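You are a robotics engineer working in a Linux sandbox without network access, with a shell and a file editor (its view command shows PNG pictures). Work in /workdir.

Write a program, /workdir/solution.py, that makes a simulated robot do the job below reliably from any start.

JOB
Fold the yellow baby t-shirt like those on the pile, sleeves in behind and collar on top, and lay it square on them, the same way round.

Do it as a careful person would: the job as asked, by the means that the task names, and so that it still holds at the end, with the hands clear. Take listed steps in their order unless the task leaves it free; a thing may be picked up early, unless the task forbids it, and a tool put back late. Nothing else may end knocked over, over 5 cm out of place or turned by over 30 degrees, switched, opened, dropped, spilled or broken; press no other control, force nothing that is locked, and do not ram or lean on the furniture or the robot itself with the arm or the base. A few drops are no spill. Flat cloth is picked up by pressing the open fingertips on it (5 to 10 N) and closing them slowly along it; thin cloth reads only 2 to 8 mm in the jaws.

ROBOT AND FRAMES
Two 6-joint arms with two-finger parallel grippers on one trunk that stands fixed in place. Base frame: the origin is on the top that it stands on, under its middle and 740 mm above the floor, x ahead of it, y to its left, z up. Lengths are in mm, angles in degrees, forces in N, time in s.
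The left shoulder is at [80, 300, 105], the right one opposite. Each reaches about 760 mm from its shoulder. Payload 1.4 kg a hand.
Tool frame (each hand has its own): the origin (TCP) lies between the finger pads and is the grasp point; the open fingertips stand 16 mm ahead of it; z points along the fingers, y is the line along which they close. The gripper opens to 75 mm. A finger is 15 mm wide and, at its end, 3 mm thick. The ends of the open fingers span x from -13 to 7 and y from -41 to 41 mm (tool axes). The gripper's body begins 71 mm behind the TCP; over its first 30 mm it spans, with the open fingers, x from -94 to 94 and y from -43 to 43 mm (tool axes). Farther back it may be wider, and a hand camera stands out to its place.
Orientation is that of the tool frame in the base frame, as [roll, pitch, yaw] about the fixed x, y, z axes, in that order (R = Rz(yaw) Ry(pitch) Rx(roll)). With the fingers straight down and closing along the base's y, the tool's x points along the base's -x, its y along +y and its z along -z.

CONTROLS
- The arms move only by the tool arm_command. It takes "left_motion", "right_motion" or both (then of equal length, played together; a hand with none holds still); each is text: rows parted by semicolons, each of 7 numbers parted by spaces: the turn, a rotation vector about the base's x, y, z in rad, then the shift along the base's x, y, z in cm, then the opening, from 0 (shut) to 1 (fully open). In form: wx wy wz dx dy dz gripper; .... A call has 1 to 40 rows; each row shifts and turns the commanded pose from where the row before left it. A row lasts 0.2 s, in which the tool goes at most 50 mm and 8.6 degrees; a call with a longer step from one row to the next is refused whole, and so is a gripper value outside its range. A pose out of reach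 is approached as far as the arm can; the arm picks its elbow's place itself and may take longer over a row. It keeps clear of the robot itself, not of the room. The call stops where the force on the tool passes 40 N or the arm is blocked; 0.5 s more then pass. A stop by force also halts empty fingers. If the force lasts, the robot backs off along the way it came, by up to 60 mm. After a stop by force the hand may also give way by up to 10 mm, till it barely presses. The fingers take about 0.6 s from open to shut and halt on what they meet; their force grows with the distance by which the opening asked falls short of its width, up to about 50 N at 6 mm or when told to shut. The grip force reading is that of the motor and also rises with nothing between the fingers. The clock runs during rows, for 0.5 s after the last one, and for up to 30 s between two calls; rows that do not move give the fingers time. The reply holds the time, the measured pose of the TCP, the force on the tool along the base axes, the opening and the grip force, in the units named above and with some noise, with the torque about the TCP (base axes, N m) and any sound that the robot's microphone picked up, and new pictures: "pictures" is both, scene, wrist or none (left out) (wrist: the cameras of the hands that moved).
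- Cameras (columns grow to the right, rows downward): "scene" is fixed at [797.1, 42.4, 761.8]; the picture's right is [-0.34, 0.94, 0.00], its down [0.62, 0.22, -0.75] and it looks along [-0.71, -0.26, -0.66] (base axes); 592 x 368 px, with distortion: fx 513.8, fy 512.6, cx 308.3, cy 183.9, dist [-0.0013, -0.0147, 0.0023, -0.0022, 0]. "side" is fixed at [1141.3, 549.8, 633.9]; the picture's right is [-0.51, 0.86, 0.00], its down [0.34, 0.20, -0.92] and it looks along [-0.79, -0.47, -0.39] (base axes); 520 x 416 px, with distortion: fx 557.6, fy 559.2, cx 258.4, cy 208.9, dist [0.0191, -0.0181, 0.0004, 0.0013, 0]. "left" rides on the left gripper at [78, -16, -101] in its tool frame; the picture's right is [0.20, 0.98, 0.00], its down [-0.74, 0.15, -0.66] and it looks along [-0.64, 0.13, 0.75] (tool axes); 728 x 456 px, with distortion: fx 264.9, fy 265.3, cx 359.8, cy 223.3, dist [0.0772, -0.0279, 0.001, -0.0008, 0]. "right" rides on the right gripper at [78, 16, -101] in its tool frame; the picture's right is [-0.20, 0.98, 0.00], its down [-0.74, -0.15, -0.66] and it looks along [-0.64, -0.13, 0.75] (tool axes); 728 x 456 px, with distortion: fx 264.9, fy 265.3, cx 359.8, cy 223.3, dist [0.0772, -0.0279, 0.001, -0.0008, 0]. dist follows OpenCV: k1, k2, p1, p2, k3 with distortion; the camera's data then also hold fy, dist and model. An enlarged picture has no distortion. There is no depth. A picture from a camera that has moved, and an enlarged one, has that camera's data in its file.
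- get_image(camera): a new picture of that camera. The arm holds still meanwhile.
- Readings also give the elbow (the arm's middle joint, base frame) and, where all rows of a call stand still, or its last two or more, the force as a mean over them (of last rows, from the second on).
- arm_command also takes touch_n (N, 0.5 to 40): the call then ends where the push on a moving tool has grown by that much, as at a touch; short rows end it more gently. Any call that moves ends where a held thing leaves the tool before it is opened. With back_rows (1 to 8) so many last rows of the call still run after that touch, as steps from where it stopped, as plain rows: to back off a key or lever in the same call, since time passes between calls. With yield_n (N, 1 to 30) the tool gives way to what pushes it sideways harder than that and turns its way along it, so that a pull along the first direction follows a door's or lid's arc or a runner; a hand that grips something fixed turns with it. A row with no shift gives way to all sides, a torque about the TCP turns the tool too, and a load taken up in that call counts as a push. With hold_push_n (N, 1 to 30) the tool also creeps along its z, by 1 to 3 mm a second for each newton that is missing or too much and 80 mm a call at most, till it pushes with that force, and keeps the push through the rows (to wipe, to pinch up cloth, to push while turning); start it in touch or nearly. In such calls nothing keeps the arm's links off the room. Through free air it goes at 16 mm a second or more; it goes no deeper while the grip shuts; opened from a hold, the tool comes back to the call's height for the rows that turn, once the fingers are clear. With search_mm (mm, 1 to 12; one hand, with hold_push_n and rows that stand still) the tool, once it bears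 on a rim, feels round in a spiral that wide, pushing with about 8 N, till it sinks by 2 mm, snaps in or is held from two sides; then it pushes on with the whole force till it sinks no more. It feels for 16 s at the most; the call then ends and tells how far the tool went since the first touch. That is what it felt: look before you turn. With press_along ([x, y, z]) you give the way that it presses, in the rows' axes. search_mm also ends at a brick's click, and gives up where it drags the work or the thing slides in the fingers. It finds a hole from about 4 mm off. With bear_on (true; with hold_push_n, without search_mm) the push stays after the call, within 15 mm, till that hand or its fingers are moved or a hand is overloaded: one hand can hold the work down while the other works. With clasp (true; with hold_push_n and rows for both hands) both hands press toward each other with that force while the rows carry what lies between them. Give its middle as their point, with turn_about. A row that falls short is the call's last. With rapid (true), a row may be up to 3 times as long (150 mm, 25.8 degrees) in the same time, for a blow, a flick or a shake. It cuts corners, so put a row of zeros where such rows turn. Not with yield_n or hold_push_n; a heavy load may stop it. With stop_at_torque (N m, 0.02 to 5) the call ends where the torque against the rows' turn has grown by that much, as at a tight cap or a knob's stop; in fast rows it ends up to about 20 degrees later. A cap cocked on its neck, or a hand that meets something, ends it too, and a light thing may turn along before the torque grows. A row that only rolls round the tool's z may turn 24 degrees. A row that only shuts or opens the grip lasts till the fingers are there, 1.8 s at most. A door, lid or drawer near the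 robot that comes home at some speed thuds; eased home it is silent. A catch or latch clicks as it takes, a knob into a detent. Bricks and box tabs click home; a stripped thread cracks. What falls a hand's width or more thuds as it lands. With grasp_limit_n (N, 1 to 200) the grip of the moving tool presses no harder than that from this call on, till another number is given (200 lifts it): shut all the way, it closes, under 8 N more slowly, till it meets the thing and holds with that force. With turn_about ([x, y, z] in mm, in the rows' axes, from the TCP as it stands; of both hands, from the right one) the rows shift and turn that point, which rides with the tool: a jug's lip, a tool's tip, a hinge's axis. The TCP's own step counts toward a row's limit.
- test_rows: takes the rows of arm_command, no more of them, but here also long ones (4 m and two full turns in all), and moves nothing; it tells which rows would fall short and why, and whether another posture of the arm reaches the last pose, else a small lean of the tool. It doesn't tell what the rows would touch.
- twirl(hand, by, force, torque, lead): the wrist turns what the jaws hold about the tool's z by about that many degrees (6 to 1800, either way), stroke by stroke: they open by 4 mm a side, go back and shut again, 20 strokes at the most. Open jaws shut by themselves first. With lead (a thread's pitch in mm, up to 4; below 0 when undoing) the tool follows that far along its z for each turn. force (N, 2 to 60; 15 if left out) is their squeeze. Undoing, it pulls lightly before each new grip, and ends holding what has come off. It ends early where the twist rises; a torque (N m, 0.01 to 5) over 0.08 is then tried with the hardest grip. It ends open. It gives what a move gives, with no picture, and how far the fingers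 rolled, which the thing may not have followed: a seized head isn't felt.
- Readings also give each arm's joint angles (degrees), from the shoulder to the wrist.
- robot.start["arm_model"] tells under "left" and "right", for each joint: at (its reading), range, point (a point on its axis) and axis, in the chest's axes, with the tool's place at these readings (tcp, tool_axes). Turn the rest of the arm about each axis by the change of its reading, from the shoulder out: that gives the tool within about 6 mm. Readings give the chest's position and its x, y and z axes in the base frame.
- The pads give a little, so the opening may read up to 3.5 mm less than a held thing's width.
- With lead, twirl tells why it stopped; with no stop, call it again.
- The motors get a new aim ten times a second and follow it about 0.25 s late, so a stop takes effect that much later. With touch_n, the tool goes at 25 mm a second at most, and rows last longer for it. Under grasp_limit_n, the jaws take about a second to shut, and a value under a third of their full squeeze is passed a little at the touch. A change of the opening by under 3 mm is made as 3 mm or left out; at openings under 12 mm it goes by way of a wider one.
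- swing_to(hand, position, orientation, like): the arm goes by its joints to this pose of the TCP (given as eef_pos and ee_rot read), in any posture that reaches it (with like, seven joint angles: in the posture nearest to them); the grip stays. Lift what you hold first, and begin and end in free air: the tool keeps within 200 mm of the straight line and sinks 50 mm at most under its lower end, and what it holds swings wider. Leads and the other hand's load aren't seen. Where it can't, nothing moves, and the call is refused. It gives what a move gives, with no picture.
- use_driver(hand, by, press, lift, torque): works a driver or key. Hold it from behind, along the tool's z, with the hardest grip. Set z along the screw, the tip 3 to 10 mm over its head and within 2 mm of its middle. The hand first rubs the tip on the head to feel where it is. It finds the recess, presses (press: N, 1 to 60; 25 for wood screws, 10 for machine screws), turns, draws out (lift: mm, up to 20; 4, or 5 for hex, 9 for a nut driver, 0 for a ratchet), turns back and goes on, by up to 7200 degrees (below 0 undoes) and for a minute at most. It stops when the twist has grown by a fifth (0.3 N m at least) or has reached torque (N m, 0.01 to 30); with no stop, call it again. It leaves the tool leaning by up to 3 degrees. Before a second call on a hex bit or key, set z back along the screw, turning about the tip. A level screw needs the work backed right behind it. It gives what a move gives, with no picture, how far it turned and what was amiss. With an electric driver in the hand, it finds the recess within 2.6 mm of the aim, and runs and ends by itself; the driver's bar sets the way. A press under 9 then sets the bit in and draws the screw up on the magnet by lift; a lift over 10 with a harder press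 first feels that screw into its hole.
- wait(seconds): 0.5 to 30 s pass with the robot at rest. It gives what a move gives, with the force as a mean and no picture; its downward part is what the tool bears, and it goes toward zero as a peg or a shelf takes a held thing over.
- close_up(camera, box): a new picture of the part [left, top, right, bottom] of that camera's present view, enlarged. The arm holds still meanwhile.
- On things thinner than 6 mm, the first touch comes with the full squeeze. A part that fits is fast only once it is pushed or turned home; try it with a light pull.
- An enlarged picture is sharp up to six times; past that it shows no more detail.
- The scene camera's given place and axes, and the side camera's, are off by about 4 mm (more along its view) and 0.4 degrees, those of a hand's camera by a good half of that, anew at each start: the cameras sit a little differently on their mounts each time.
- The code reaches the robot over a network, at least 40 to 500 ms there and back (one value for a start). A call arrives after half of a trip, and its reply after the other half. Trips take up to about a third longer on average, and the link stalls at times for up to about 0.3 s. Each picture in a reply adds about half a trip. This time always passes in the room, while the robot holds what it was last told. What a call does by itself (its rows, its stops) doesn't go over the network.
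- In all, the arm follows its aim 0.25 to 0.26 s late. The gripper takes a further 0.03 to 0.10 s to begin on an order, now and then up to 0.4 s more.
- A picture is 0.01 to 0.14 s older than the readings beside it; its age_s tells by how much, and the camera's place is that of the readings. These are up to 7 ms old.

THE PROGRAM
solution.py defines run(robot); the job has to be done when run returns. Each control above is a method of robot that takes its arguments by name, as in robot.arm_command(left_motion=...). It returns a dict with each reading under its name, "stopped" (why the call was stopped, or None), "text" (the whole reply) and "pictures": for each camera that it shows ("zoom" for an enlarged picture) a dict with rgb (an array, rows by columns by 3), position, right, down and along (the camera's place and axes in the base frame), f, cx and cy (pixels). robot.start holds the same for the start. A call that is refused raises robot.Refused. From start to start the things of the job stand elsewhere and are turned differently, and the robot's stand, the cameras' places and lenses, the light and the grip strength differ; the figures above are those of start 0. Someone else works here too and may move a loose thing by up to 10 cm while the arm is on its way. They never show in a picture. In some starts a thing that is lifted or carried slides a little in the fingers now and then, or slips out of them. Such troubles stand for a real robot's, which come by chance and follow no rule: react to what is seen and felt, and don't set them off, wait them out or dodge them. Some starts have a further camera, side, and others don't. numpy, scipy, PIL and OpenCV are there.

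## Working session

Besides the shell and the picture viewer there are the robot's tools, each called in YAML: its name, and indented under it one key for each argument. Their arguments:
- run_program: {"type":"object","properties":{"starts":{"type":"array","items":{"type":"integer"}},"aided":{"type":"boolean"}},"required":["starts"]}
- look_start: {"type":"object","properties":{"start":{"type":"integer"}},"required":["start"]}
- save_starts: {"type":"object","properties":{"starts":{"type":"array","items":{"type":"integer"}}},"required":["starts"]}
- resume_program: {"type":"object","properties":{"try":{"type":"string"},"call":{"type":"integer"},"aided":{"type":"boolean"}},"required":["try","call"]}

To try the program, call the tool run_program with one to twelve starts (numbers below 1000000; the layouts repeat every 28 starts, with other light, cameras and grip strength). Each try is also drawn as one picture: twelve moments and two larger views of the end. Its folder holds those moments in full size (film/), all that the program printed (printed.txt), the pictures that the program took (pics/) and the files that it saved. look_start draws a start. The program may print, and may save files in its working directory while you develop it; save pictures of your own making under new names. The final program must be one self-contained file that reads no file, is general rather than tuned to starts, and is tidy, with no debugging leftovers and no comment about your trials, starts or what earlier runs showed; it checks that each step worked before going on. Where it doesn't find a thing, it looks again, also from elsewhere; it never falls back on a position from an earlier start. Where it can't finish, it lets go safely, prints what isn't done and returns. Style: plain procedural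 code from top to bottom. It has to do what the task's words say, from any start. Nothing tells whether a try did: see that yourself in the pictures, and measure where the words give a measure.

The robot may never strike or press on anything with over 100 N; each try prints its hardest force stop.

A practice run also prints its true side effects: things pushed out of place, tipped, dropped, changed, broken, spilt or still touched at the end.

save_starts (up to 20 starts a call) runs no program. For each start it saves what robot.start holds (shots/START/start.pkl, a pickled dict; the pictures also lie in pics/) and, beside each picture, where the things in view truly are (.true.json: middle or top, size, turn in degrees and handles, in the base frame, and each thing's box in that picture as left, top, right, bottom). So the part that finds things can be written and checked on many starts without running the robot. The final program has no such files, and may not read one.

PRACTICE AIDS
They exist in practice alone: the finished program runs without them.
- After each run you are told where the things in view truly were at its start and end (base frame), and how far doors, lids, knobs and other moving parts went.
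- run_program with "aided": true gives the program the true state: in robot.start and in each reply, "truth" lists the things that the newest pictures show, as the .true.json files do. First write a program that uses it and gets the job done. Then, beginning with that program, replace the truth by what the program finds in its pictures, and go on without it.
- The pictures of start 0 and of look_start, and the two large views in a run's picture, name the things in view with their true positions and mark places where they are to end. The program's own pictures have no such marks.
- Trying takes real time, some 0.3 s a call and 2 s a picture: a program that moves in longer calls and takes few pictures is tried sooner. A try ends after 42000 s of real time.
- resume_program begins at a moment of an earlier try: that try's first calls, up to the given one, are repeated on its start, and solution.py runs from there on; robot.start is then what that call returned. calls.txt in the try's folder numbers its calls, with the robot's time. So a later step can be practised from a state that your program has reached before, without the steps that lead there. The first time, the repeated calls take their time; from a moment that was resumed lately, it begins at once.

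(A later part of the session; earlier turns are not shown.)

```bash
cd /workdir; cat src/vis.py src/top.py src/fit.py
```

```text
# ---------------------------------------------------------------- cameras

def camera_from(picture, hand=None, reply=None):
    """A picture with its camera's data; a hand's camera is put where the calibrated arm holds it."""
    left, _, right = np.linalg.svd(np.array([picture["right"], picture["down"], picture["along"]], float))
    f = float(picture["f"])
    camera = dict(rgb=picture["rgb"], position=np.array(picture["position"], float), axes=left @ right, hand=hand,
                  lens=np.array([[f, 0, picture["cx"]], [0, picture.get("fy", f), picture["cy"]], [0, 0, 1.0]]),
                  dist=np.array(picture.get("dist", np.zeros(5)), float))
    if hand:
        p, axes = reading(hand, reply)
        true_p, true_axes = pose(hand, reply)
        errors = state["errors"][hand]
        turn = true_axes @ Rotation.from_rotvec(errors[CAMERA_TURN], degrees=True).as_matrix() @ axes.T
        camera.update(position=true_p + true_axes @ (axes.T @ (camera["position"] - p) + errors[CAMERA_SHIFT]),
                      axes=camera["axes"] @ turn.T, tool=(true_p, true_axes), opening=(reply or state["last"])[hand + "_width"])
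    return camera


def look(name):
    return camera_from(state["robot"].get_image(camera=name)["pictures"][name], name if name in HANDS else None)


def project(camera, points):
    local = (np.asarray(points, float) - camera["position"]) @ camera["axes"].T
    depth = np.maximum(local[..., 2], 1e-3)
    x, y = local[..., 0] / depth, local[..., 1] / depth
    k1, k2, p1, p2 = camera["dist"][:4]
    r2 = x * x + y * y
    scale = 1 + k1 * r2 + k2 * r2 * r2
    lens = camera["lens"]
    u = lens[0, 0] * (x * scale + 2 * p1 * x * y + p2 * (r2 + 2 * x * x)) + lens[0, 2]
    v = lens[1, 1] * (y * scale + p1 * (r2 + 2 * y * y) + 2 * p2 * x * y) + lens[1, 2]
    return np.where(((depth > 1) & (r2 < 3.0))[..., None], np.stack([u, v], -1), -1e4)


def rays(camera, pixels):
    flat = cv2.undistortPointsIter(np.asarray(pixels, float).reshape(-1, 1, 2), camera["lens"], camera["dist"],
                                   None, None, (cv2.TERM_CRITERIA_COUNT, 30, 0)).reshape(-1, 2)
    ways = np.c_[flat, np.ones(len(flat))] @ camera["axes"]
    return ways / np.linalg.norm(ways, axis=1, keepdims=True)


def own_hand_mask(camera):
    """The pixels in which a hand's camera sees its own gripper."""
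    mask = np.zeros(camera["rgb"].shape[:2], np.uint8)
    if camera["hand"]:
        p, axes = camera["tool"]
        half = camera["opening"] / 2.0
        parts = [[(x, y, -62.0) for x in (-90.0, 4.0) for y in (-56.0 - half / 3, 56.0 + half / 3)]
                 + [(x, y, -90.0) for x in (-20.0, 2.0) for y in (-50.0, 50.0)]]
        for side in (-1.0, 1.0):
            parts.append([(x, side * (half + y), z) for x, y, z in
                          ((9, -1, 18), (9, 4, 18), (-14, -1, 18), (-14, 4, 18), (10, -1, -55), (10, 32, -55),
                           (-60, -1, -70), (-60, 32, -70), (10, 9, -8))])
        for part in parts:
            pixels = project(camera, p + np.array(part) @ axes.T)
            cv2.fillConvexPoly(mask, cv2.convexHull(pixels[pixels[:, 0] > -5e3].astype(np.int32)), 1)
    return mask > 0


def cameras_in(reply):
    return [camera_from(picture, name if name in HANDS else None, reply) for name, picture in reply["pictures"].items()]


def views_from(goals, opening=0.0):
    """The hands' pictures at these joint angles. At rest in free air the readings also refine the commanded poses."""
    swing(goals, opening, rest=2, pictures="wrist")
    for hand, (p, axes) in state["aim"].items():
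        state["aim"][hand] = p - lag(hand) / 2, Rotation.from_rotvec(turn_between(axes, reading(hand)[1]) / 2).as_matrix() @ axes
    return cameras_in(state["last"])


def disc(radius):
    return cv2.getStructuringElement(cv2.MORPH_ELLIPSE, (2 * radius + 1, 2 * radius + 1))


# ---------------------------------------------------------------- calibration on the holes in the arms' base plates

HOLES = np.array([[(60.0 + x, middle + y, 2.0) for x in (-20, 20) for y in (-20, 20)] for middle in (-370, -230, 230, 370)])
PLATE_VIEWS = np.array([(20, -14, 105, 84, -31, -63), (10, 13, 78, 91, -41, -76), (11, -20, 115, 83, 34, 73),
                        (-35, 2, 96, 87, -40, 19), (-41, -9, 89, 81, -4, 25), (-60, -30, 102, 61, -23, 35),
                        (-69, -33, 117, 44, 4, 43), (-55, -12, 108, 84, 38, 75), (-70, -24, 97, 90, 2, 95),
                        (-65, -19, 39, 92, 7, 65)], float)


def holes_in(camera, square):
    """The pixels of a square of four bright holes, or None."""
    corner = square.mean(0) - [85.0, 85.0, 0.0]
    pixels = project(camera, corner + np.stack(np.indices((171, 171, 1)), -1)[:, :, 0]).astype(np.float32)
    light = np.log(camera["rgb"].mean(2, dtype=np.float32) + 5.0)
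    light = cv2.GaussianBlur(cv2.remap(light, pixels, None, cv2.INTER_LINEAR, borderValue=9.0), (0, 0), 1.2)
    contrast = light - cv2.dilate(light, disc(7) - np.pad(disc(6), 1))
    dots = []
    for i, j in np.argwhere(((contrast > 0.06) & (light == cv2.dilate(light, disc(4))))[4:-4, 4:-4]):
        dot = np.maximum(light[i:i + 9, j:j + 9] - (light - 0.6 * contrast)[i + 4, j + 4], 0.0)
        dots.append(corner + at(np.add(ndimage.center_of_mass(dot), (i, j)), 0.0))
    dots = np.array(dots)
    for dot in dots:
        found = dots[length((square - square[0] + dot)[:, None] - dots).argmin(1)]
        if length(found - found.mean(0) - square + square.mean(0)).max() < 5.0:
            return project(camera, found)
    return None


def calibrate():
    """Finds each arm's errors; tells whether they explain the pictures."""
    replies = []
    for q in PLATE_VIEWS:
        views_from({hand: q * [SIDE[hand], 1, 1, 1, SIDE[hand], SIDE[hand]] for hand in HANDS})
        replies.append(state["last"])

    def misses(shares, hand, seen):
        state["errors"][hand] = shares * USUAL_ERRORS
        return np.concatenate([(project(camera_from(reply["pictures"][hand], hand, reply), square) - pixels).ravel() / 0.7
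                               for reply, square, pixels in seen] + [shares])

    good = True
    for hand in HANDS:
        for tolerance in (4.0, 1.5):
            seen = [(reply, square, holes_in(camera_from(reply["pictures"][hand], hand, reply), square))
                    for reply in replies for square in HOLES]
            seen = [sight for sight in seen if sight[2] is not None]
            fit = least_squares(misses, state["errors"][hand] / USUAL_ERRORS, args=(hand, seen), loss="soft_l1", f_scale=tolerance)
            left = misses(fit.x, hand, seen)
        say("calibrated", hand, len(seen), np.median(np.abs(left)), np.abs(left).max(), state["errors"][hand].round(2).tolist())
        good &= len(seen) >= 4 and np.median(np.abs(left)) < 1.5
    return good

# ---------------------------------------------------------------- the table seen from above

def cell(xy):
    return tuple(np.clip(np.round(np.asarray(xy)[..., :2] - CORNER).astype(int), 0, np.array(CELLS) - 1).T)


def points_of(mask):
    return np.argwhere(mask) + CORNER


def grown(mask, radius):
    change = cv2.dilate if radius > 0 else cv2.erode
    return change(mask.astype(np.uint8), disc(abs(radius))) > 0


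def distance_to(mask):
    return cv2.distanceTransform((~mask).astype(np.uint8), cv2.DIST_L2, 5).clip(0.0, 999.0).astype(float)


def largest(mask):
    labels, count = ndimage.label(mask)
    return labels == 1 + np.argmax(np.bincount(labels.ravel())[1:]) if count else mask


def robot_mask(camera):
    """The pixels in which the arms or the mast may hide the table."""
    mask = own_hand_mask(camera).astype(np.uint8)
    groups = [(np.linspace([0, 0, 20], [0, 0, 800], 40), np.r_[48, 45, 42, 35, np.full(36, 26.0)])]
    for hand in HANDS:
        centres, radii = arm_balls(hand, joints(hand))
        count = 15 if hand == camera["hand"] else None
        groups.append((centres[:count], np.clip(radii[:count], 26.0, 44.0)))
    around = np.array([toward(a) for a in range(0, 360, 30)])
    for centres, radii in groups:
        for centre, radius in zip(centres, radii):
            way = unit(centre - camera["position"])
            across = unit(np.cross(way, [0.3, 0.5, 0.8]))
            rim = project(camera, centre + radius * around @ np.array([across, np.cross(way, across)]))
            if (rim[:, 0] > -5e3).all():
                cv2.fillConvexPoly(mask, rim.astype(np.int32), 1)
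    return mask > 0


def top_view(camera, height=6.0):
    """The picture drawn onto a level plane, its colours as multiples of the table's grey, and what is seen of it."""
    if "hidden" not in camera:
        camera["hidden"] = robot_mask(camera)
    grid = np.stack([*np.meshgrid(CORNER[0] + np.arange(0, CELLS[0], 4) + 1.5, CORNER[1] + np.arange(0, CELLS[1], 4) + 1.5,
                                  indexing="ij"), np.full((CELLS[0] // 4, CELLS[1] // 4), height)], -1)
    pixels = project(camera, grid).astype(np.float32)
    pixels = np.nan_to_num(cv2.resize(np.where(pixels < -5e3, np.nan, pixels), CELLS[::-1]), nan=-1e4)
    rgb = cv2.remap(camera["rgb"], pixels, None, cv2.INTER_LINEAR).astype(np.float32) + 1.0
    clear = np.pad(~camera["hidden"][3:-3, 3:-3], 3).astype(np.uint8)
    seen = cv2.remap(clear, pixels, None, cv2.INTER_NEAREST) > 0
    if "grey" not in camera:
        (x0, y0), (x1, y1) = cell([100, -600]), cell([400, 450])
        sample = rgb[x0:x1:4, y0:y1:4][seen[x0:x1:4, y0:y1:4]]
        known = state["grey"].get(camera["hand"], np.full(3, 128.0))
        warmth = np.log(sample[:, 1] / sample[:, 2] * known[2] / known[1])
        if camera["hand"] not in state["grey"] and len(sample):
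            warmth -= np.percentile(warmth, 15)
        table = sample[(np.abs(warmth) < 0.07) & (sample[:, 0] > 0.55 * known[0])]
        camera["grey"] = np.median(table[table[:, 0] < 1.3 * np.percentile(table[:, 0], 15)], axis=0) if len(table) > 500 else known
    return rgb / camera["grey"], seen


def is_yellow(rgb):
    return (rgb[..., 1] > 1.52 * rgb[..., 2]) & (rgb[..., 0] > 1.05 * rgb[..., 1]) & (rgb[..., 0] > 0.12)


def cloth_in(camera, height):
    """The shirt's cells in a camera's top view, with its print, and the cells that the camera sees."""
    rgb, seen = top_view(camera, height)
    yellow = is_yellow(rgb) & seen
    between = distance_to(distance_to(yellow) > 30.0) > 30.0
    return ndimage.binary_fill_holes(grown(grown(yellow | (between & (rgb[..., 0] > 1.3)), 3), -3)) & seen, seen


def has_moved(mask, cameras, height):
    """Whether the cameras see the shirt clearly beside the place that mask gives."""
    views = [cloth_in(camera, height) for camera in cameras]
    votes = sum(2.0 * cloth - seen for cloth, seen in views)[::3, ::3].astype(np.float32)
    misfit = votes.clip(0.0).sum() - cv2.matchTemplate(np.pad(votes, 40), mask[::3, ::3].astype(np.float32), cv2.TM_CCORR)
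    say("  gone", 3 * (np.array(np.unravel_index(misfit.argmin(), misfit.shape)) - 40), int(misfit.min()), int(misfit[39:42, 39:42].min()))
    return misfit.min() < 0.6 * misfit[39:42, 39:42].min() - 60.0


def shirt_mask(cameras, height=8.0):
    """Where the shirt is in all cameras that see the place; the first two give its outline."""
    some, every = np.zeros(CELLS, bool), np.ones(CELLS, bool)
    for i, camera in enumerate(cameras):
        cloth, seen = cloth_in(camera, height)
        some |= cloth
        every &= (cloth if i < 2 else grown(cloth, 4)) | ~seen
    return ndimage.binary_fill_holes(largest(grown(grown(some & every, -2), 2)))


# ---------------------------------------------------------------- shapes

# The flat t-shirt as (u, v): u runs from the hem to the collar, v from the middle to the side.
SHIRT_LENGTH, HALF_WIDTH = 325.0, 122.0
SIDES = (1.0, -1.0)
PILE_HEIGHT = 40.0
CLEAR_COLLAR = 0.72


def box(frame, u, v):
    """The cells between these limits of a frame's two coordinates."""
    corners = out_of(frame, [(u[0], v[0]), (u[1], v[0]), (u[1], v[1]), (u[0], v[1])]) - CORNER
    return cv2.fillConvexPoly(np.zeros(CELLS, np.uint8), np.round(8 * corners[:, ::-1]).astype(np.int32), 1, shift=3) > 0


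def extent(mask, frame, axis, place):
    """The least and the greatest coordinate of the mask along one axis of the frame, at this place on the other."""
    points = into(frame, points_of(mask))
    off = np.abs(points[:, 1 - axis] - place)
    return np.percentile(points[off < off.min() + 5.0, axis], [0.3, 99.7])


def edge_at(mask, frame, u, side):
    return (side * extent(mask, frame, 1, u)).max()


def corners_of(mask):
    """The outline's corners on the table, counter-clockwise: (point, direction into the cloth, angle)."""
    rim = max(cv2.findContours(mask.astype(np.uint8), cv2.RETR_EXTERNAL, cv2.CHAIN_APPROX_NONE)[0], key=len)
    rim = ndimage.gaussian_filter1d(rim[:, 0, ::-1] + CORNER, 2.0, axis=0, mode="wrap")
    before, after = unit(np.roll(rim, 40, 0) - rim), unit(np.roll(rim, -40, 0) - rim)
    angles = (heading(before) - heading(after)) % 360.0
    sharpest = (angles == ndimage.minimum_filter1d(angles, 61, mode="wrap")) & (angles < 150.0)
    return [(rim[i], unit(before[i] + after[i]), angles[i]) for i in np.flatnonzero(sharpest & (rim[:, 0] < state["edge"] + 8.0))]


def hem_in(mask, held):
    """The frame in the middle of an end that is as wide, straight and square as the hem, or None.

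    An end between the places where the hands have let go needs to fit less well.
    """
    found = []
    for (a, _, one), (b, _, other) in itertools.permutations(corners_of(mask), 2):
        if abs(length(a - b) / 2 - HALF_WIDTH + 8.0) < 18.0 and max(abs(one - 93.0), abs(other - 93.0)) < 35.0:
            frame = frame_at((a + b) / 2, heading(b - a) + 90.0)
            bends = [extent(mask, frame, 0, v)[0] for v in (-75.0, -25.0, 25.0, 75.0)]
            sides = [edge_at(mask, frame, u, side) - HALF_WIDTH + 4.0 for u in (35.0, 75.0) for side in SIDES]
            slope, start = np.polyfit((-75.0, -25.0, 25.0, 75.0), bends, 1)
            known = len(held) == 2 and length(np.mean(held, 0) - frame[0]) < 50.0
            found.append((max(np.abs(bends).max(), 0.7 * np.abs(sides).max()) - 8.0 * known,
                          frame_at(out_of(frame, (start, 0.0)), heading(frame[1][0]) - np.degrees(slope))))
    misfit, frame = min(found, key=lambda hem: hem[0], default=(np.inf, None))
    return frame if misfit < 20.0 and mask.sum() > 42000 else None


def is_face_up(cameras, mask, hem):
    """Whether the body shows its print or, with the shoulders turned over onto it, these show no front neckline."""
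    if extent(mask, hem, 0, 0.0)[1] < SHIRT_LENGTH - 60.0:
        return collar_in(cameras[:2], mask, 15.0, heading(-hem[1][0]) + np.array([-20.0, 0.0, 20.0]))[1] < CLEAR_COLLAR
    rgb, seen = top_view(cameras[0])
    return (grown(mask, -3) & seen & ~is_yellow(rgb) & (rgb[..., 1] > 0.9)).sum() > 600


def table_edge(camera):
    """How far ahead the table's grey top ends."""
    rgb, seen = top_view(camera, 0.0)
    (x0, y0), (_, y1) = cell([350.0, -300.0]), cell([350.0, 40.0])
    grey = np.abs(np.log(rgb[..., 0] / rgb[..., 2])) < 0.18
    bare = seen & ~is_yellow(rgb)
    other = (bare & ~grey)[x0:, y0:y1].sum(1) > (bare & grey)[x0:, y0:y1].sum(1) + 10
    return min(350.0 + np.argmax(np.r_[other, True]), FARTHEST)


def basket_cells(camera):
    """The cells within a bright rim that stands on the table."""
    rgb, seen = top_view(camera, 54.0)
    light = np.log(cv2.GaussianBlur(rgb[..., 0], (0, 0), 2.0))
    rim = (cv2.morphologyEx(light, cv2.MORPH_GRADIENT, disc(4)) > 0.18) & (light > 0.15)
    rim &= grown(seen, -6) & (distance_to(cloth_in(camera, 54.0)[0]) > 10.0)
    rim[cell([state["edge"] - 45.0, 0.0])[0]:] = False
    found = np.zeros(CELLS, bool)
    labels, count = ndimage.label(distance_to(rim) < 24.0)
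    for label in range(1, count + 1):
        hull = cv2.convexHull(cv2.findNonZero((rim & (labels == label)).astype(np.uint8)))
        if cv2.contourArea(hull) > 6000:
            inside = cv2.fillConvexPoly(np.zeros(CELLS, np.uint8), hull, 1) > 0
            found |= inside & (1.015 < np.median(rgb[inside, 0] / rgb[inside, 1]) < 1.15)
    return found


def pile_cells(camera):
    """The cells of the pile's pale green top in a camera's view, and those in which it would show."""
    rgb, seen = top_view(camera, PILE_HEIGHT - 12.0)
    red, green, blue = np.moveaxis(cv2.GaussianBlur(rgb, (0, 0), 1.5), -1, 0)
    seen = seen & ~grown(is_yellow(rgb), 5)
    return grown(grown((green > 1.04 * red) & (green > 1.04 * blue) & (green > 0.5) & seen, -3), 3), seen


def fitted_box(votes, size, frame, inertia=0.0):
    """The frame near this one in which a box of that size gathers the most votes; each mm or degree of change costs inertia."""
    def cost(x):
        return inertia * length(x - start) - votes[box(frame_at(x[:2], x[2]), *np.outer(size, (-0.5, 0.5)))].sum()

    start = np.r_[frame[0], heading(frame[1][0])]
    simplex = start + np.vstack([np.zeros(3), np.diag([15.0, 15.0, 5.0])])
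    fit = minimize(cost, start, method="Nelder-Mead", options=dict(initial_simplex=simplex, xatol=0.3, fatol=10.0))
    return frame_at(fit.x[:2], fit.x[2])


def pile_in(camera):
    """The frame in the middle of the pile, pointing to its collar, and its length and width; None unless all of it shows."""
    found, seen = pile_cells(camera)
    found = ndimage.binary_fill_holes(largest(grown(grown(found, 6), -6)))
    if not 15000 < found.sum() < 36000 or (grown(found, 4) & ~seen).sum() > 300:
        return None
    middle, _, turn = cv2.minAreaRect(points_of(found).astype(np.float32))
    light = cv2.GaussianBlur(np.log(top_view(camera, PILE_HEIGHT - 2.0)[0].sum(2)), (0, 0), 2.0)
    grooves = np.maximum(cv2.morphologyEx(light, cv2.MORPH_BLACKHAT, disc(11)) - 0.03, 1e-6) * grown(found, -12)
    collar = heading(ndimage.center_of_mass(grooves) + CORNER - middle)
    frame = frame_at(middle, turn + 90.0 * np.round(wrap(collar - turn) / 90.0))
    size = np.sqrt(12.0) * into(frame, points_of(found)).std(0)
    return fitted_box(2.0 * found - 1.0, size, frame), size


def arc(radius, facing, span):
    """A filter that averages over an arc about its middle."""
    kernel = np.zeros((121, 121), np.float32)
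    np.add.at(kernel, tuple(np.round(60 + radius * toward(facing + np.linspace(-span, span, 200))).astype(int).T), 1 / 200)
    return kernel


def collar_in(cameras, mask, height, facings):
    """The frame in the middle of a front neckline within the mask, pointing away from the chest, and how clear it is."""
    (x0, y0), (x1, y1) = cell(points_of(mask).min(0) - 20.0), cell(points_of(mask).max(0) + 20.0)
    found = []
    for camera in cameras:
        rgb, seen = top_view(camera, height)
        light = cv2.GaussianBlur(np.log(rgb[x0:x1, y0:y1, :2].sum(2)), (0, 0), 1.0)
        lines = np.clip(cv2.morphologyEx(light, cv2.MORPH_BLACKHAT, disc(5)) / 0.12, 0.0, 1.0) * (grown(mask, -2) & seen)[x0:x1, y0:y1]
        thick = cv2.GaussianBlur(cv2.dilate(lines, disc(1)), (0, 0), 1.0)
        for facing in facings:
            seam = arc(50.5, facing + 180.0, 80.0) + 0.4 * arc(38.5, facing + 180.0, 80.0) - arc(60.0, facing + 180.0, 80.0)
            score = cv2.filter2D(thick, -1, seam, borderType=cv2.BORDER_CONSTANT)
            found.append((frame_at(CORNER + (x0, y0) + np.unravel_index(score.argmax(), score.shape), facing), score.max()))
    return max(found, key=lambda collar: collar[1])
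```

```bash
cd /workdir; cat src/act.py; cat src/dbg.py src/main0.py
```

```text
# ---------------------------------------------------------------- planning a pinch and a carry

SCOOP = 0.2  # this tilt for each mm of cloth sets the outer finger on the table while the inner one is on the cloth
MOST_GRABS = 13
PINCH = 2  # the number of the stop at which the fingers close
# Releases, as steps of (back against the hand's tilt, up, share of that tilt, opening).
BRUSH_OFF = (0.0, 0.0, 1.0, 24.0), (8.0, 2.0, 1.0, 40.0), (18.0, 10.0, 0.6, 56.0), (8.0, 70.0, 0.6, 56.0)
SLIP_OFF = (0.0, 0.0, 1.0, 24.0), (0.0, 2.0, 1.0, 30.0), (7.0, 10.0, 1.0, 36.0), (35.0, 55.0, 1.0, 36.0)
LIFT_OFF = (0.0, 0.0, 1.0, 16.0), (0.0, 2.0, 1.0, 26.0), (3.0, 10.0, 1.0, 28.0), (15.0, 55.0, 0.7, 32.0)
STAND_OFF = (0.0, 0.0, 1.0, 0.0), (0.0, 5.0, 1.0, 0.0), (0.0, 20.0, 1.0, 0.0), (0.0, 75.0, 1.0, 0.0)


def stop(xy, z, turn=0.0, tilt=(0.0, 0.0)):
    """A place of the fingertips, with the hand's turn since the pinch and its wished tilt."""
    return [xy[0], xy[1], z, turn, *tilt]


def floor_at(spot):
    return PILE_HEIGHT * (np.abs(into(state["pile"], spot)) < state["pile size"] / 2).all()


def action(spots, inwards, ways, release, opening=44.0, slack=25.0, thick=10.0, edge=True):
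    """A job for each spot: pinch there, closing along inward give or take slack, carry along the stops of way, and release.

    With edge the inner finger is set on the spot; without, the fingers close on it from the two sides.
    """
    stops = [np.array([stop(spot, floor_at(spot) + z) for spot in spots]) for z in (thick + 65.0, thick + 14.0, 0.0, 14.0)]
    marks = [PINCH]
    for goal in np.swapaxes(np.array(ways, float), 0, 1):
        count = max(length((goal - stops[-1])[:, :3]).max() / 110.0, np.abs(goal - stops[-1])[:, 3].max() / 25.0)
        stops += list(np.linspace(stops[-1], goal, int(count) + 2)[1:])
        marks.append(len(stops) - 1)
    openings = np.r_[opening * (np.arange(len(stops)) <= PINCH), [step[3] for step in release]]
    stops += [goal + [stop(-back * unit(tilt), rise, 0.0, (share - 1.0) * tilt) for tilt in goal[:, 4:]] for back, rise, share, _ in release]
    return [dict(number=i, spot=np.asarray(spots[i], float), end=goal[i, :2], inward=unit(inwards[i]), stops=own, marks=marks,
                 opening=opening, openings=openings, slack=slack, thick=thick, edge=edge) for i, own in enumerate(np.swapaxes(stops, 0, 1))]


def yaw_for(hand, job, sense):
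    way = bearing(hand, job["spot"])
    return way + wrap(heading(job["inward"]) - 90.0 * (sense + 1 - job["edge"]) - way)


def slant_of(sense, angles):
    yaw, lean, tilt = np.moveaxis(angles, -1, 0)
    return lean[..., None] * toward(yaw) + sense * tilt[..., None] * toward(yaw + 90.0)


def route_for(job, sense, angles):
    """A hand's places and axes for its (yaw, lean, tilt) at each stop."""
    axes = tool_axes(angles[..., 0], slant_of(sense, angles))
    places = tcp_for(job["stops"][:, :3], axes, job["openings"])
    places[..., :PINCH + 1, :2] -= sense * toward(angles[..., :PINCH + 1, 0] + 90.0) * job["edge"] * job["opening"] / 2.0
    return places, axes


def awkwardness(hand, job, sense, angles):
    stops, (yaw, lean, tilt) = job["stops"], np.moveaxis(angles, -1, 0)
    twist = yaw - stops[:, 3]
    steady = np.r_[0.3, 1.0, 1.5, 0.3, np.full(len(stops) - 5, 0.12)]
    return np.concatenate([0.02 * lean, 0.02 * tilt, 0.05 * lean[..., [PINCH]],
                           0.15 * ((slant_of(sense, angles) * unit(stops[:, 4:])).sum(-1) - length(stops[:, 4:])),
                           0.08 * (yaw[..., [PINCH]] - yaw_for(hand, job, sense)), 0.05 * (twist[..., -8:] - twist[..., [PINCH]]),
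                           *(steady * np.diff(angle) for angle in (twist, lean, tilt))], -1)


def planned(jobs, senses):
    """The plan for these jobs of the hands with the least awkward angles that leave the arms room, or None."""
    count = len(next(iter(jobs.values()))["stops"])
    if len(jobs) == 2 and unit((jobs["left"]["stops"] - jobs["right"]["stops"])[:, :2])[:, 1].min() < -0.75:
        return None
    start, free = np.zeros((2, count, len(jobs), 3))
    for i, (hand, job) in enumerate(jobs.items()):
        ways, yaw = bearing(hand, job["stops"]), yaw_for(hand, job, senses[i])
        if abs(yaw - ways[PINCH]) > 112.0 + job["slack"]:
            return None
        rolls = np.clip(yaw + job["stops"][:, 3] - ways, -100.0, 100.0)
        start[:, i], free[:, i] = np.c_[ways + rolls, 20.0 * toward(-rolls) * [1.0, senses[i]]], (100.0, 80.0, 80.0)
        start[PINCH, i], free[PINCH, i] = (yaw, 0.0, SCOOP * job["thick"] * job["edge"]), (job["slack"], 45.0, 0.1)

    def routes(x):
        return {hand: route_for(jobs[hand], senses[i], x.reshape(*x.shape[:-1], *start.shape)[..., i, :]) for i, hand in enumerate(jobs)}

    def room(x):
        own, balls = zip(*(room_for(hand, *route) for hand, route in routes(x).items()))
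        apart = gaps(*balls, *(arm_balls(hand, PARKED[hand]) for hand in HANDS if hand not in jobs))
        return np.concatenate([*own, (apart - APART) / 2.0], -1)

    def cramped(x):
        return 2.0 * np.maximum(0.0, 5.5 - room(x))

    def awkward(x):
        angles = x.reshape(*x.shape[:-1], *start.shape)
        return np.concatenate([awkwardness(hand, jobs[hand], senses[i], angles[..., i, :]) for i, hand in enumerate(jobs)], -1)

    def slopes(x):
        by_stop = cramped(x + 0.01 * np.tile(np.eye(start[0].size), count)) - cramped(x)
        return np.vstack([block_diag(*np.moveaxis(by_stop, 0, -1)), (awkward(x + 0.01 * np.eye(len(x))) - awkward(x)).T]) / 0.01

    fit = least_squares(lambda x: np.r_[cramped(x).ravel(), awkward(x)], start.ravel(), slopes,
                        ((start - free).ravel(), (start + free).ravel()), ftol=3e-3, max_nfev=40)
    note_why(list(jobs), senses, round(fit.cost), room(fit.x).min(1).round(), room(fit.x).argmin(1))
    for hand, (places, axes) in routes(fit.x).items():
        tips = places[PINCH] + (FINGERTIPS + np.outer(SIDES, [0.0, jobs[hand]["opening"] / 2, 0.0])) @ axes[PINCH].T
        if clear_of_things(tips).min() < 15.0 and not floor_at(jobs[hand]["spot"]):
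            return None
    return dict(cost=fit.cost, jobs=jobs, senses=senses, routes=routes(fit.x)) if room(fit.x).min() > 1.5 else None


def first_plan(actions, most=np.inf):
    """The best plan, with either hand in either job, for the first of these actions that has one; else None."""
    for jobs in actions:
        plans = [planned(dict(zip(hands, jobs)), senses) for hands in itertools.permutations(HANDS, len(jobs))
                 for senses in itertools.product(SIDES, repeat=len(jobs))]
        plans = [plan for plan in plans if plan and plan["cost"] < most]
        if plans:
            return min(plans, key=lambda plan: plan["cost"])
    return None


def replanned(plan, actions):
    """The plan for the first of these actions that the hands can do with the same grips; else None."""
    plans = (planned({hand: jobs[job["number"]] for hand, job in plan["jobs"].items()}, plan["senses"]) for jobs in actions)
    return next(filter(None, plans), None)


# ---------------------------------------------------------------- pinching and carrying

def holds(hand):
    return width(hand) > 1.0 and state["last"][hand + "_grip_force"] > 3.5


def let_go(hands):
    poses = {hand: pose(hand) for hand in hands}
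    move({hand: [(p + (rise + 22.0 * abs(axes[2, 1])) * UP, axes, 44.0) for rise in (0.0, 2.0, 30.0)] for hand, (p, axes) in poses.items()})


def pinch(jobs, routes, deeper):
    """Presses the open fingertips on the cloth and closes them along it."""
    def over(hand, shift):
        places, axes = routes[hand]
        return places[PINCH] + shift + at(deeper * jobs[hand]["inward"], 0.0), axes[PINCH], jobs[hand]["opening"]

    if not (move({hand: [over(hand, (job["thick"] + 14.0) * UP)] for hand, job in jobs.items()})
            and move({hand: [over(hand, at(0.8 * lag(hand), z)) for z in (14.0, 0.0)] for hand in jobs})):
        return
    rows = {}
    for hand, job in jobs.items():
        wide, count = job["opening"], round(job["opening"] / 12.0)
        along = at(routes[hand][1][PINCH, :, 1], 0.0)
        along *= 1.0 if along[:2] @ job["inward"] > 0 else -1.0
        rows[hand] = [(np.zeros(3), 0.5 * along * side, wide) for side in (-1, 1) * 2]
        rows[hand] += [(np.zeros(3), (0.45 * wide / count if job["edge"] and i < count else 1.2 * (-1) ** i) * along,
                        max(0.0, 1.0 - (i + 1) / count) * wide) for i in range(count + 1)]
    if not send(rows, hold_push_n=9.0, press_along=[0, 0, -1]):
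        move({hand: [(pose(hand)[0] + rise * UP, pose(hand)[1], 0.0) for rise in (1.0, 2.0, 3.0)] for hand in jobs})


def approach(plan, mask):
    """Goes over the plan's spots; tells whether the shirt still lies as in mask."""
    jobs = plan["jobs"].values()
    keep(plan, mask)
    state["grabs"] += 1
    if state["grabs"] > MOST_GRABS:
        raise Failed("the shirt has not come out neatly folded, after many tries")
    goals = {hand: joints_for(hand, places[0], axes[0])[0] for hand, (places, axes) in plan["routes"].items()}
    cameras = views_from({**PARKED, **goals}, max(job["opening"] for job in jobs))
    height = floor_at(points_of(mask).mean(0)) + 0.6 * max(job["thick"] for job in jobs)
    state["moved"] = has_moved(mask, cameras, height) and not state.get("moved")
    say("MOVED" * int(state["moved"]))
    return not state["moved"]


def grab(plan, mask):
    """Pinches the plan's spots; tells whether all hands hold."""
    jobs, routes = plan["jobs"], plan["routes"]
    if not approach(plan, mask):
        return False
    for deeper in (0.0, 5.0, -3.0):
        pinch(jobs, routes, deeper)
        jobs = {hand: job for hand, job in jobs.items() if not holds(hand)}
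        if not jobs:
            return True
        say("MISSED", *jobs)
        let_go(jobs)
    let_go(routes)
    return False


def stops_of(plan, first, last):
    """The numbers of the stops that lead from one stop of the action's way to another; 0 is the pinch."""
    marks = next(iter(plan["jobs"].values()))["marks"]
    return list(range(marks[first] + 1, marks[last] + 1))


def paths_of(plan, numbers):
    return {hand: [(places[i], axes[i], plan["jobs"][hand]["openings"][i]) for i in numbers] for hand, (places, axes) in plan["routes"].items()}


def carry(plan, first=0, last=-1):
    """Carries the cloth along a part of the way, also if some of it slips out; tells whether all hands still hold it."""
    routes, numbers = plan["routes"], stops_of(plan, first, last)
    for attempt in range(4):
        if not numbers or move(paths_of(plan, numbers)):
            return all(map(holds, routes))
        nearest = np.argmin(sum(length(places[numbers] - pose(hand)[0]) for hand, (places, _) in routes.items()))
        numbers = numbers[nearest + 1:]
    return False


def finish(plan, first=0):
    """Carries the cloth to the end of the way and lets go; tells whether it was held till then."""
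    held = carry(plan, first)
    if not move(paths_of(plan, range(-4, 0))):
        let_go(plan["routes"])
    say("  held", held)
    return held


def slide(mask, spots, ends):
    """Presses the shut fingers on two spots of the shirt and slides it over the table till they are at ends."""
    plan = first_plan([action(spots, ends - spots, [[stop(end, 0.0)] for end in ends], STAND_OFF, 0.0, slack=90.0, edge=False)])
    if plan and approach(plan, mask):
        move(paths_of(plan, [PINCH - 1]))
        move(paths_of(plan, [PINCH]))
        move(paths_of(plan, [PINCH] * 4 + [-4]), speed=14.0, hold_push_n=5.0, press_along=[0, 0, -1])
        move({hand: [(pose(hand)[0] + rise * UP, pose(hand)[1], 0.0) for rise in (20.0, 75.0)] for hand in HANDS})

import time, pickle, json, traceback
np.set_printoptions(precision=0, suppress=True, linewidth=200)
T0 = time.time()
def say(*a):
    if a == ('',): return
    with open('log.txt', 'a') as f: print(*[round(float(x), 2) if isinstance(x, (float, np.floating)) else x for x in a], file=f)
def log(rows, options, r):
    s = ' | '.join('%s %s lag%s F%s w%.1f/%d' % (h[0], np.round(pose(h)[0] + pose(h)[1] @ FINGERTIPS).astype(int), np.round(lag(h)).astype(int), np.round(r[h + '_wrist_force']).astype(int), width(h), r[h + '_grip_force']) for h in rows)
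    keys = tuple(k + ':' for k in r if 'reach' not in k and 'sound' not in k) + ('left joints allow', 'right joints allow')
    extra = [l for l in r['text'].split('\n') if l.strip() and not l.startswith(keys)]
    say('  t%.1f real%.0f n%d %s %s %s' % (r['time_s'], time.time() - T0, len(next(iter(rows.values()))), s, 'PUSH' * ('hold_push_n' in options), ('!! ' + ' '.join(extra)[:300]) * bool(extra)))
    note(r)
def note(r):
    for t in r.get('truth', []) or []:
        if t['name'] == 'baby t-shirt': state['truth'] = t
def note_why(*a): state['why'] = state.get('why', [])[-30:] + [a]
def why():
    for w in state.pop('why', []): say('WHY', *w)
def merged(cameras):
    out = np.zeros(CELLS + (3,))
    for c in cameras[::-1]:
        rgb, seen = top_view(c); out[seen] = rgb[seen]
    out[(state['clear'] > 1) & (state['clear'] < 2.5)] = (0, 2, 2)
    return out
def shown(rgb, mask=None, marks=()):
    im = np.clip(rgb * 125, 0, 255).astype(np.uint8).copy()
    if mask is not None: im[mask & ~grown(mask, -1)] = (255, 0, 255)
    for k, m in enumerate(marks):
        c = cell(m); cv2.circle(im, (int(c[1]), int(c[0])), 5, [(255, 0, 0), (0, 0, 255), (0, 255, 0), (0, 255, 255), (255, 255, 255), (0, 0, 0)][k % 6], -1)
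    (x0, y0), (x1, y1) = cell([60, -440]), cell([540, 240])
    return im[x0:x1, y0:y1][::-1, ::-1]
def keep_views(tag, cameras, **more):
    n = state['kept'] = state.get('kept', 0) + (tag != 'held'); name = 'top%02d_%s' % (n, tag) if tag != 'held' else 'held%02d_%02d' % (n, more['pull'])
    pickle.dump(dict(cameras=cameras, state={k: v for k, v in state.items() if k not in ('robot', 'last', 'why', 'cameras', 'clear')}, taken=np.packbits(state['clear'] < 1), time=state['last']['time_s'], **more), open(name + '.pkl', 'wb'))
    return name
def keep_cameras(cameras): state['cameras'] = cameras
def keep(plan, mask):
    tag = [f.name for f in traceback.extract_stack() if f.name not in ('keep', 'approach', 'grab', 'lay', '<listcomp>')][-1] if plan else 'end'; jobs = [plan['jobs'][h] for h in HANDS if h in plan['jobs']] if plan else []
    name = keep_views(tag, state['cameras'], plan=plan)
    cv2.imwrite(name + '.png', shown(merged(state['cameras']), mask, [j['spot'] for j in jobs] + [j['end'] for j in jobs])[:, :, ::-1])
    t = state.get('truth')
    say('KEPT', name, 't', state['last']['time_s'], 'area', int(mask.sum()), 'cost', plan and round(plan['cost']), t and [np.round(t[k]).astype(int).tolist() for k in ('own_corners', 'neck', 'top_z')] or '')
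def zoom(point, size, cam='side'):
    if cam not in state['robot'].start['pictures'] and state['robot'].start['time_s'] < 1: cam = 'scene'
    c = look(cam); u, v = project(c, point); r = size / 2 * c['lens'][0, 0] / length(point - c['position']); h, w = c['rgb'].shape[:2]
    u, v = np.clip(u, r * 1.25, w - r * 1.25), np.clip(v, r, h - r)
    return state['robot'].close_up(camera=cam, box=[int(u - r * 1.25), int(v - r), int(u + r * 1.25), int(v + r)])


def run(robot):
    begin(robot)
    try:
        if not (calibrate() or calibrate()):
            raise Failed("the hands' cameras cannot be calibrated on the arms' base plates")
        find_table()
        while True:
            packet = fold(*flatten())
            if packet and stack(*packet):
                print("The t-shirt lies folded on the pile.")
                break
    except Failed as failure:
        for hand in filter(holds, HANDS):
            let_go([hand])
        print("Not done:", failure)
    say("END", state["grabs"], int(time.time() - T0))
```

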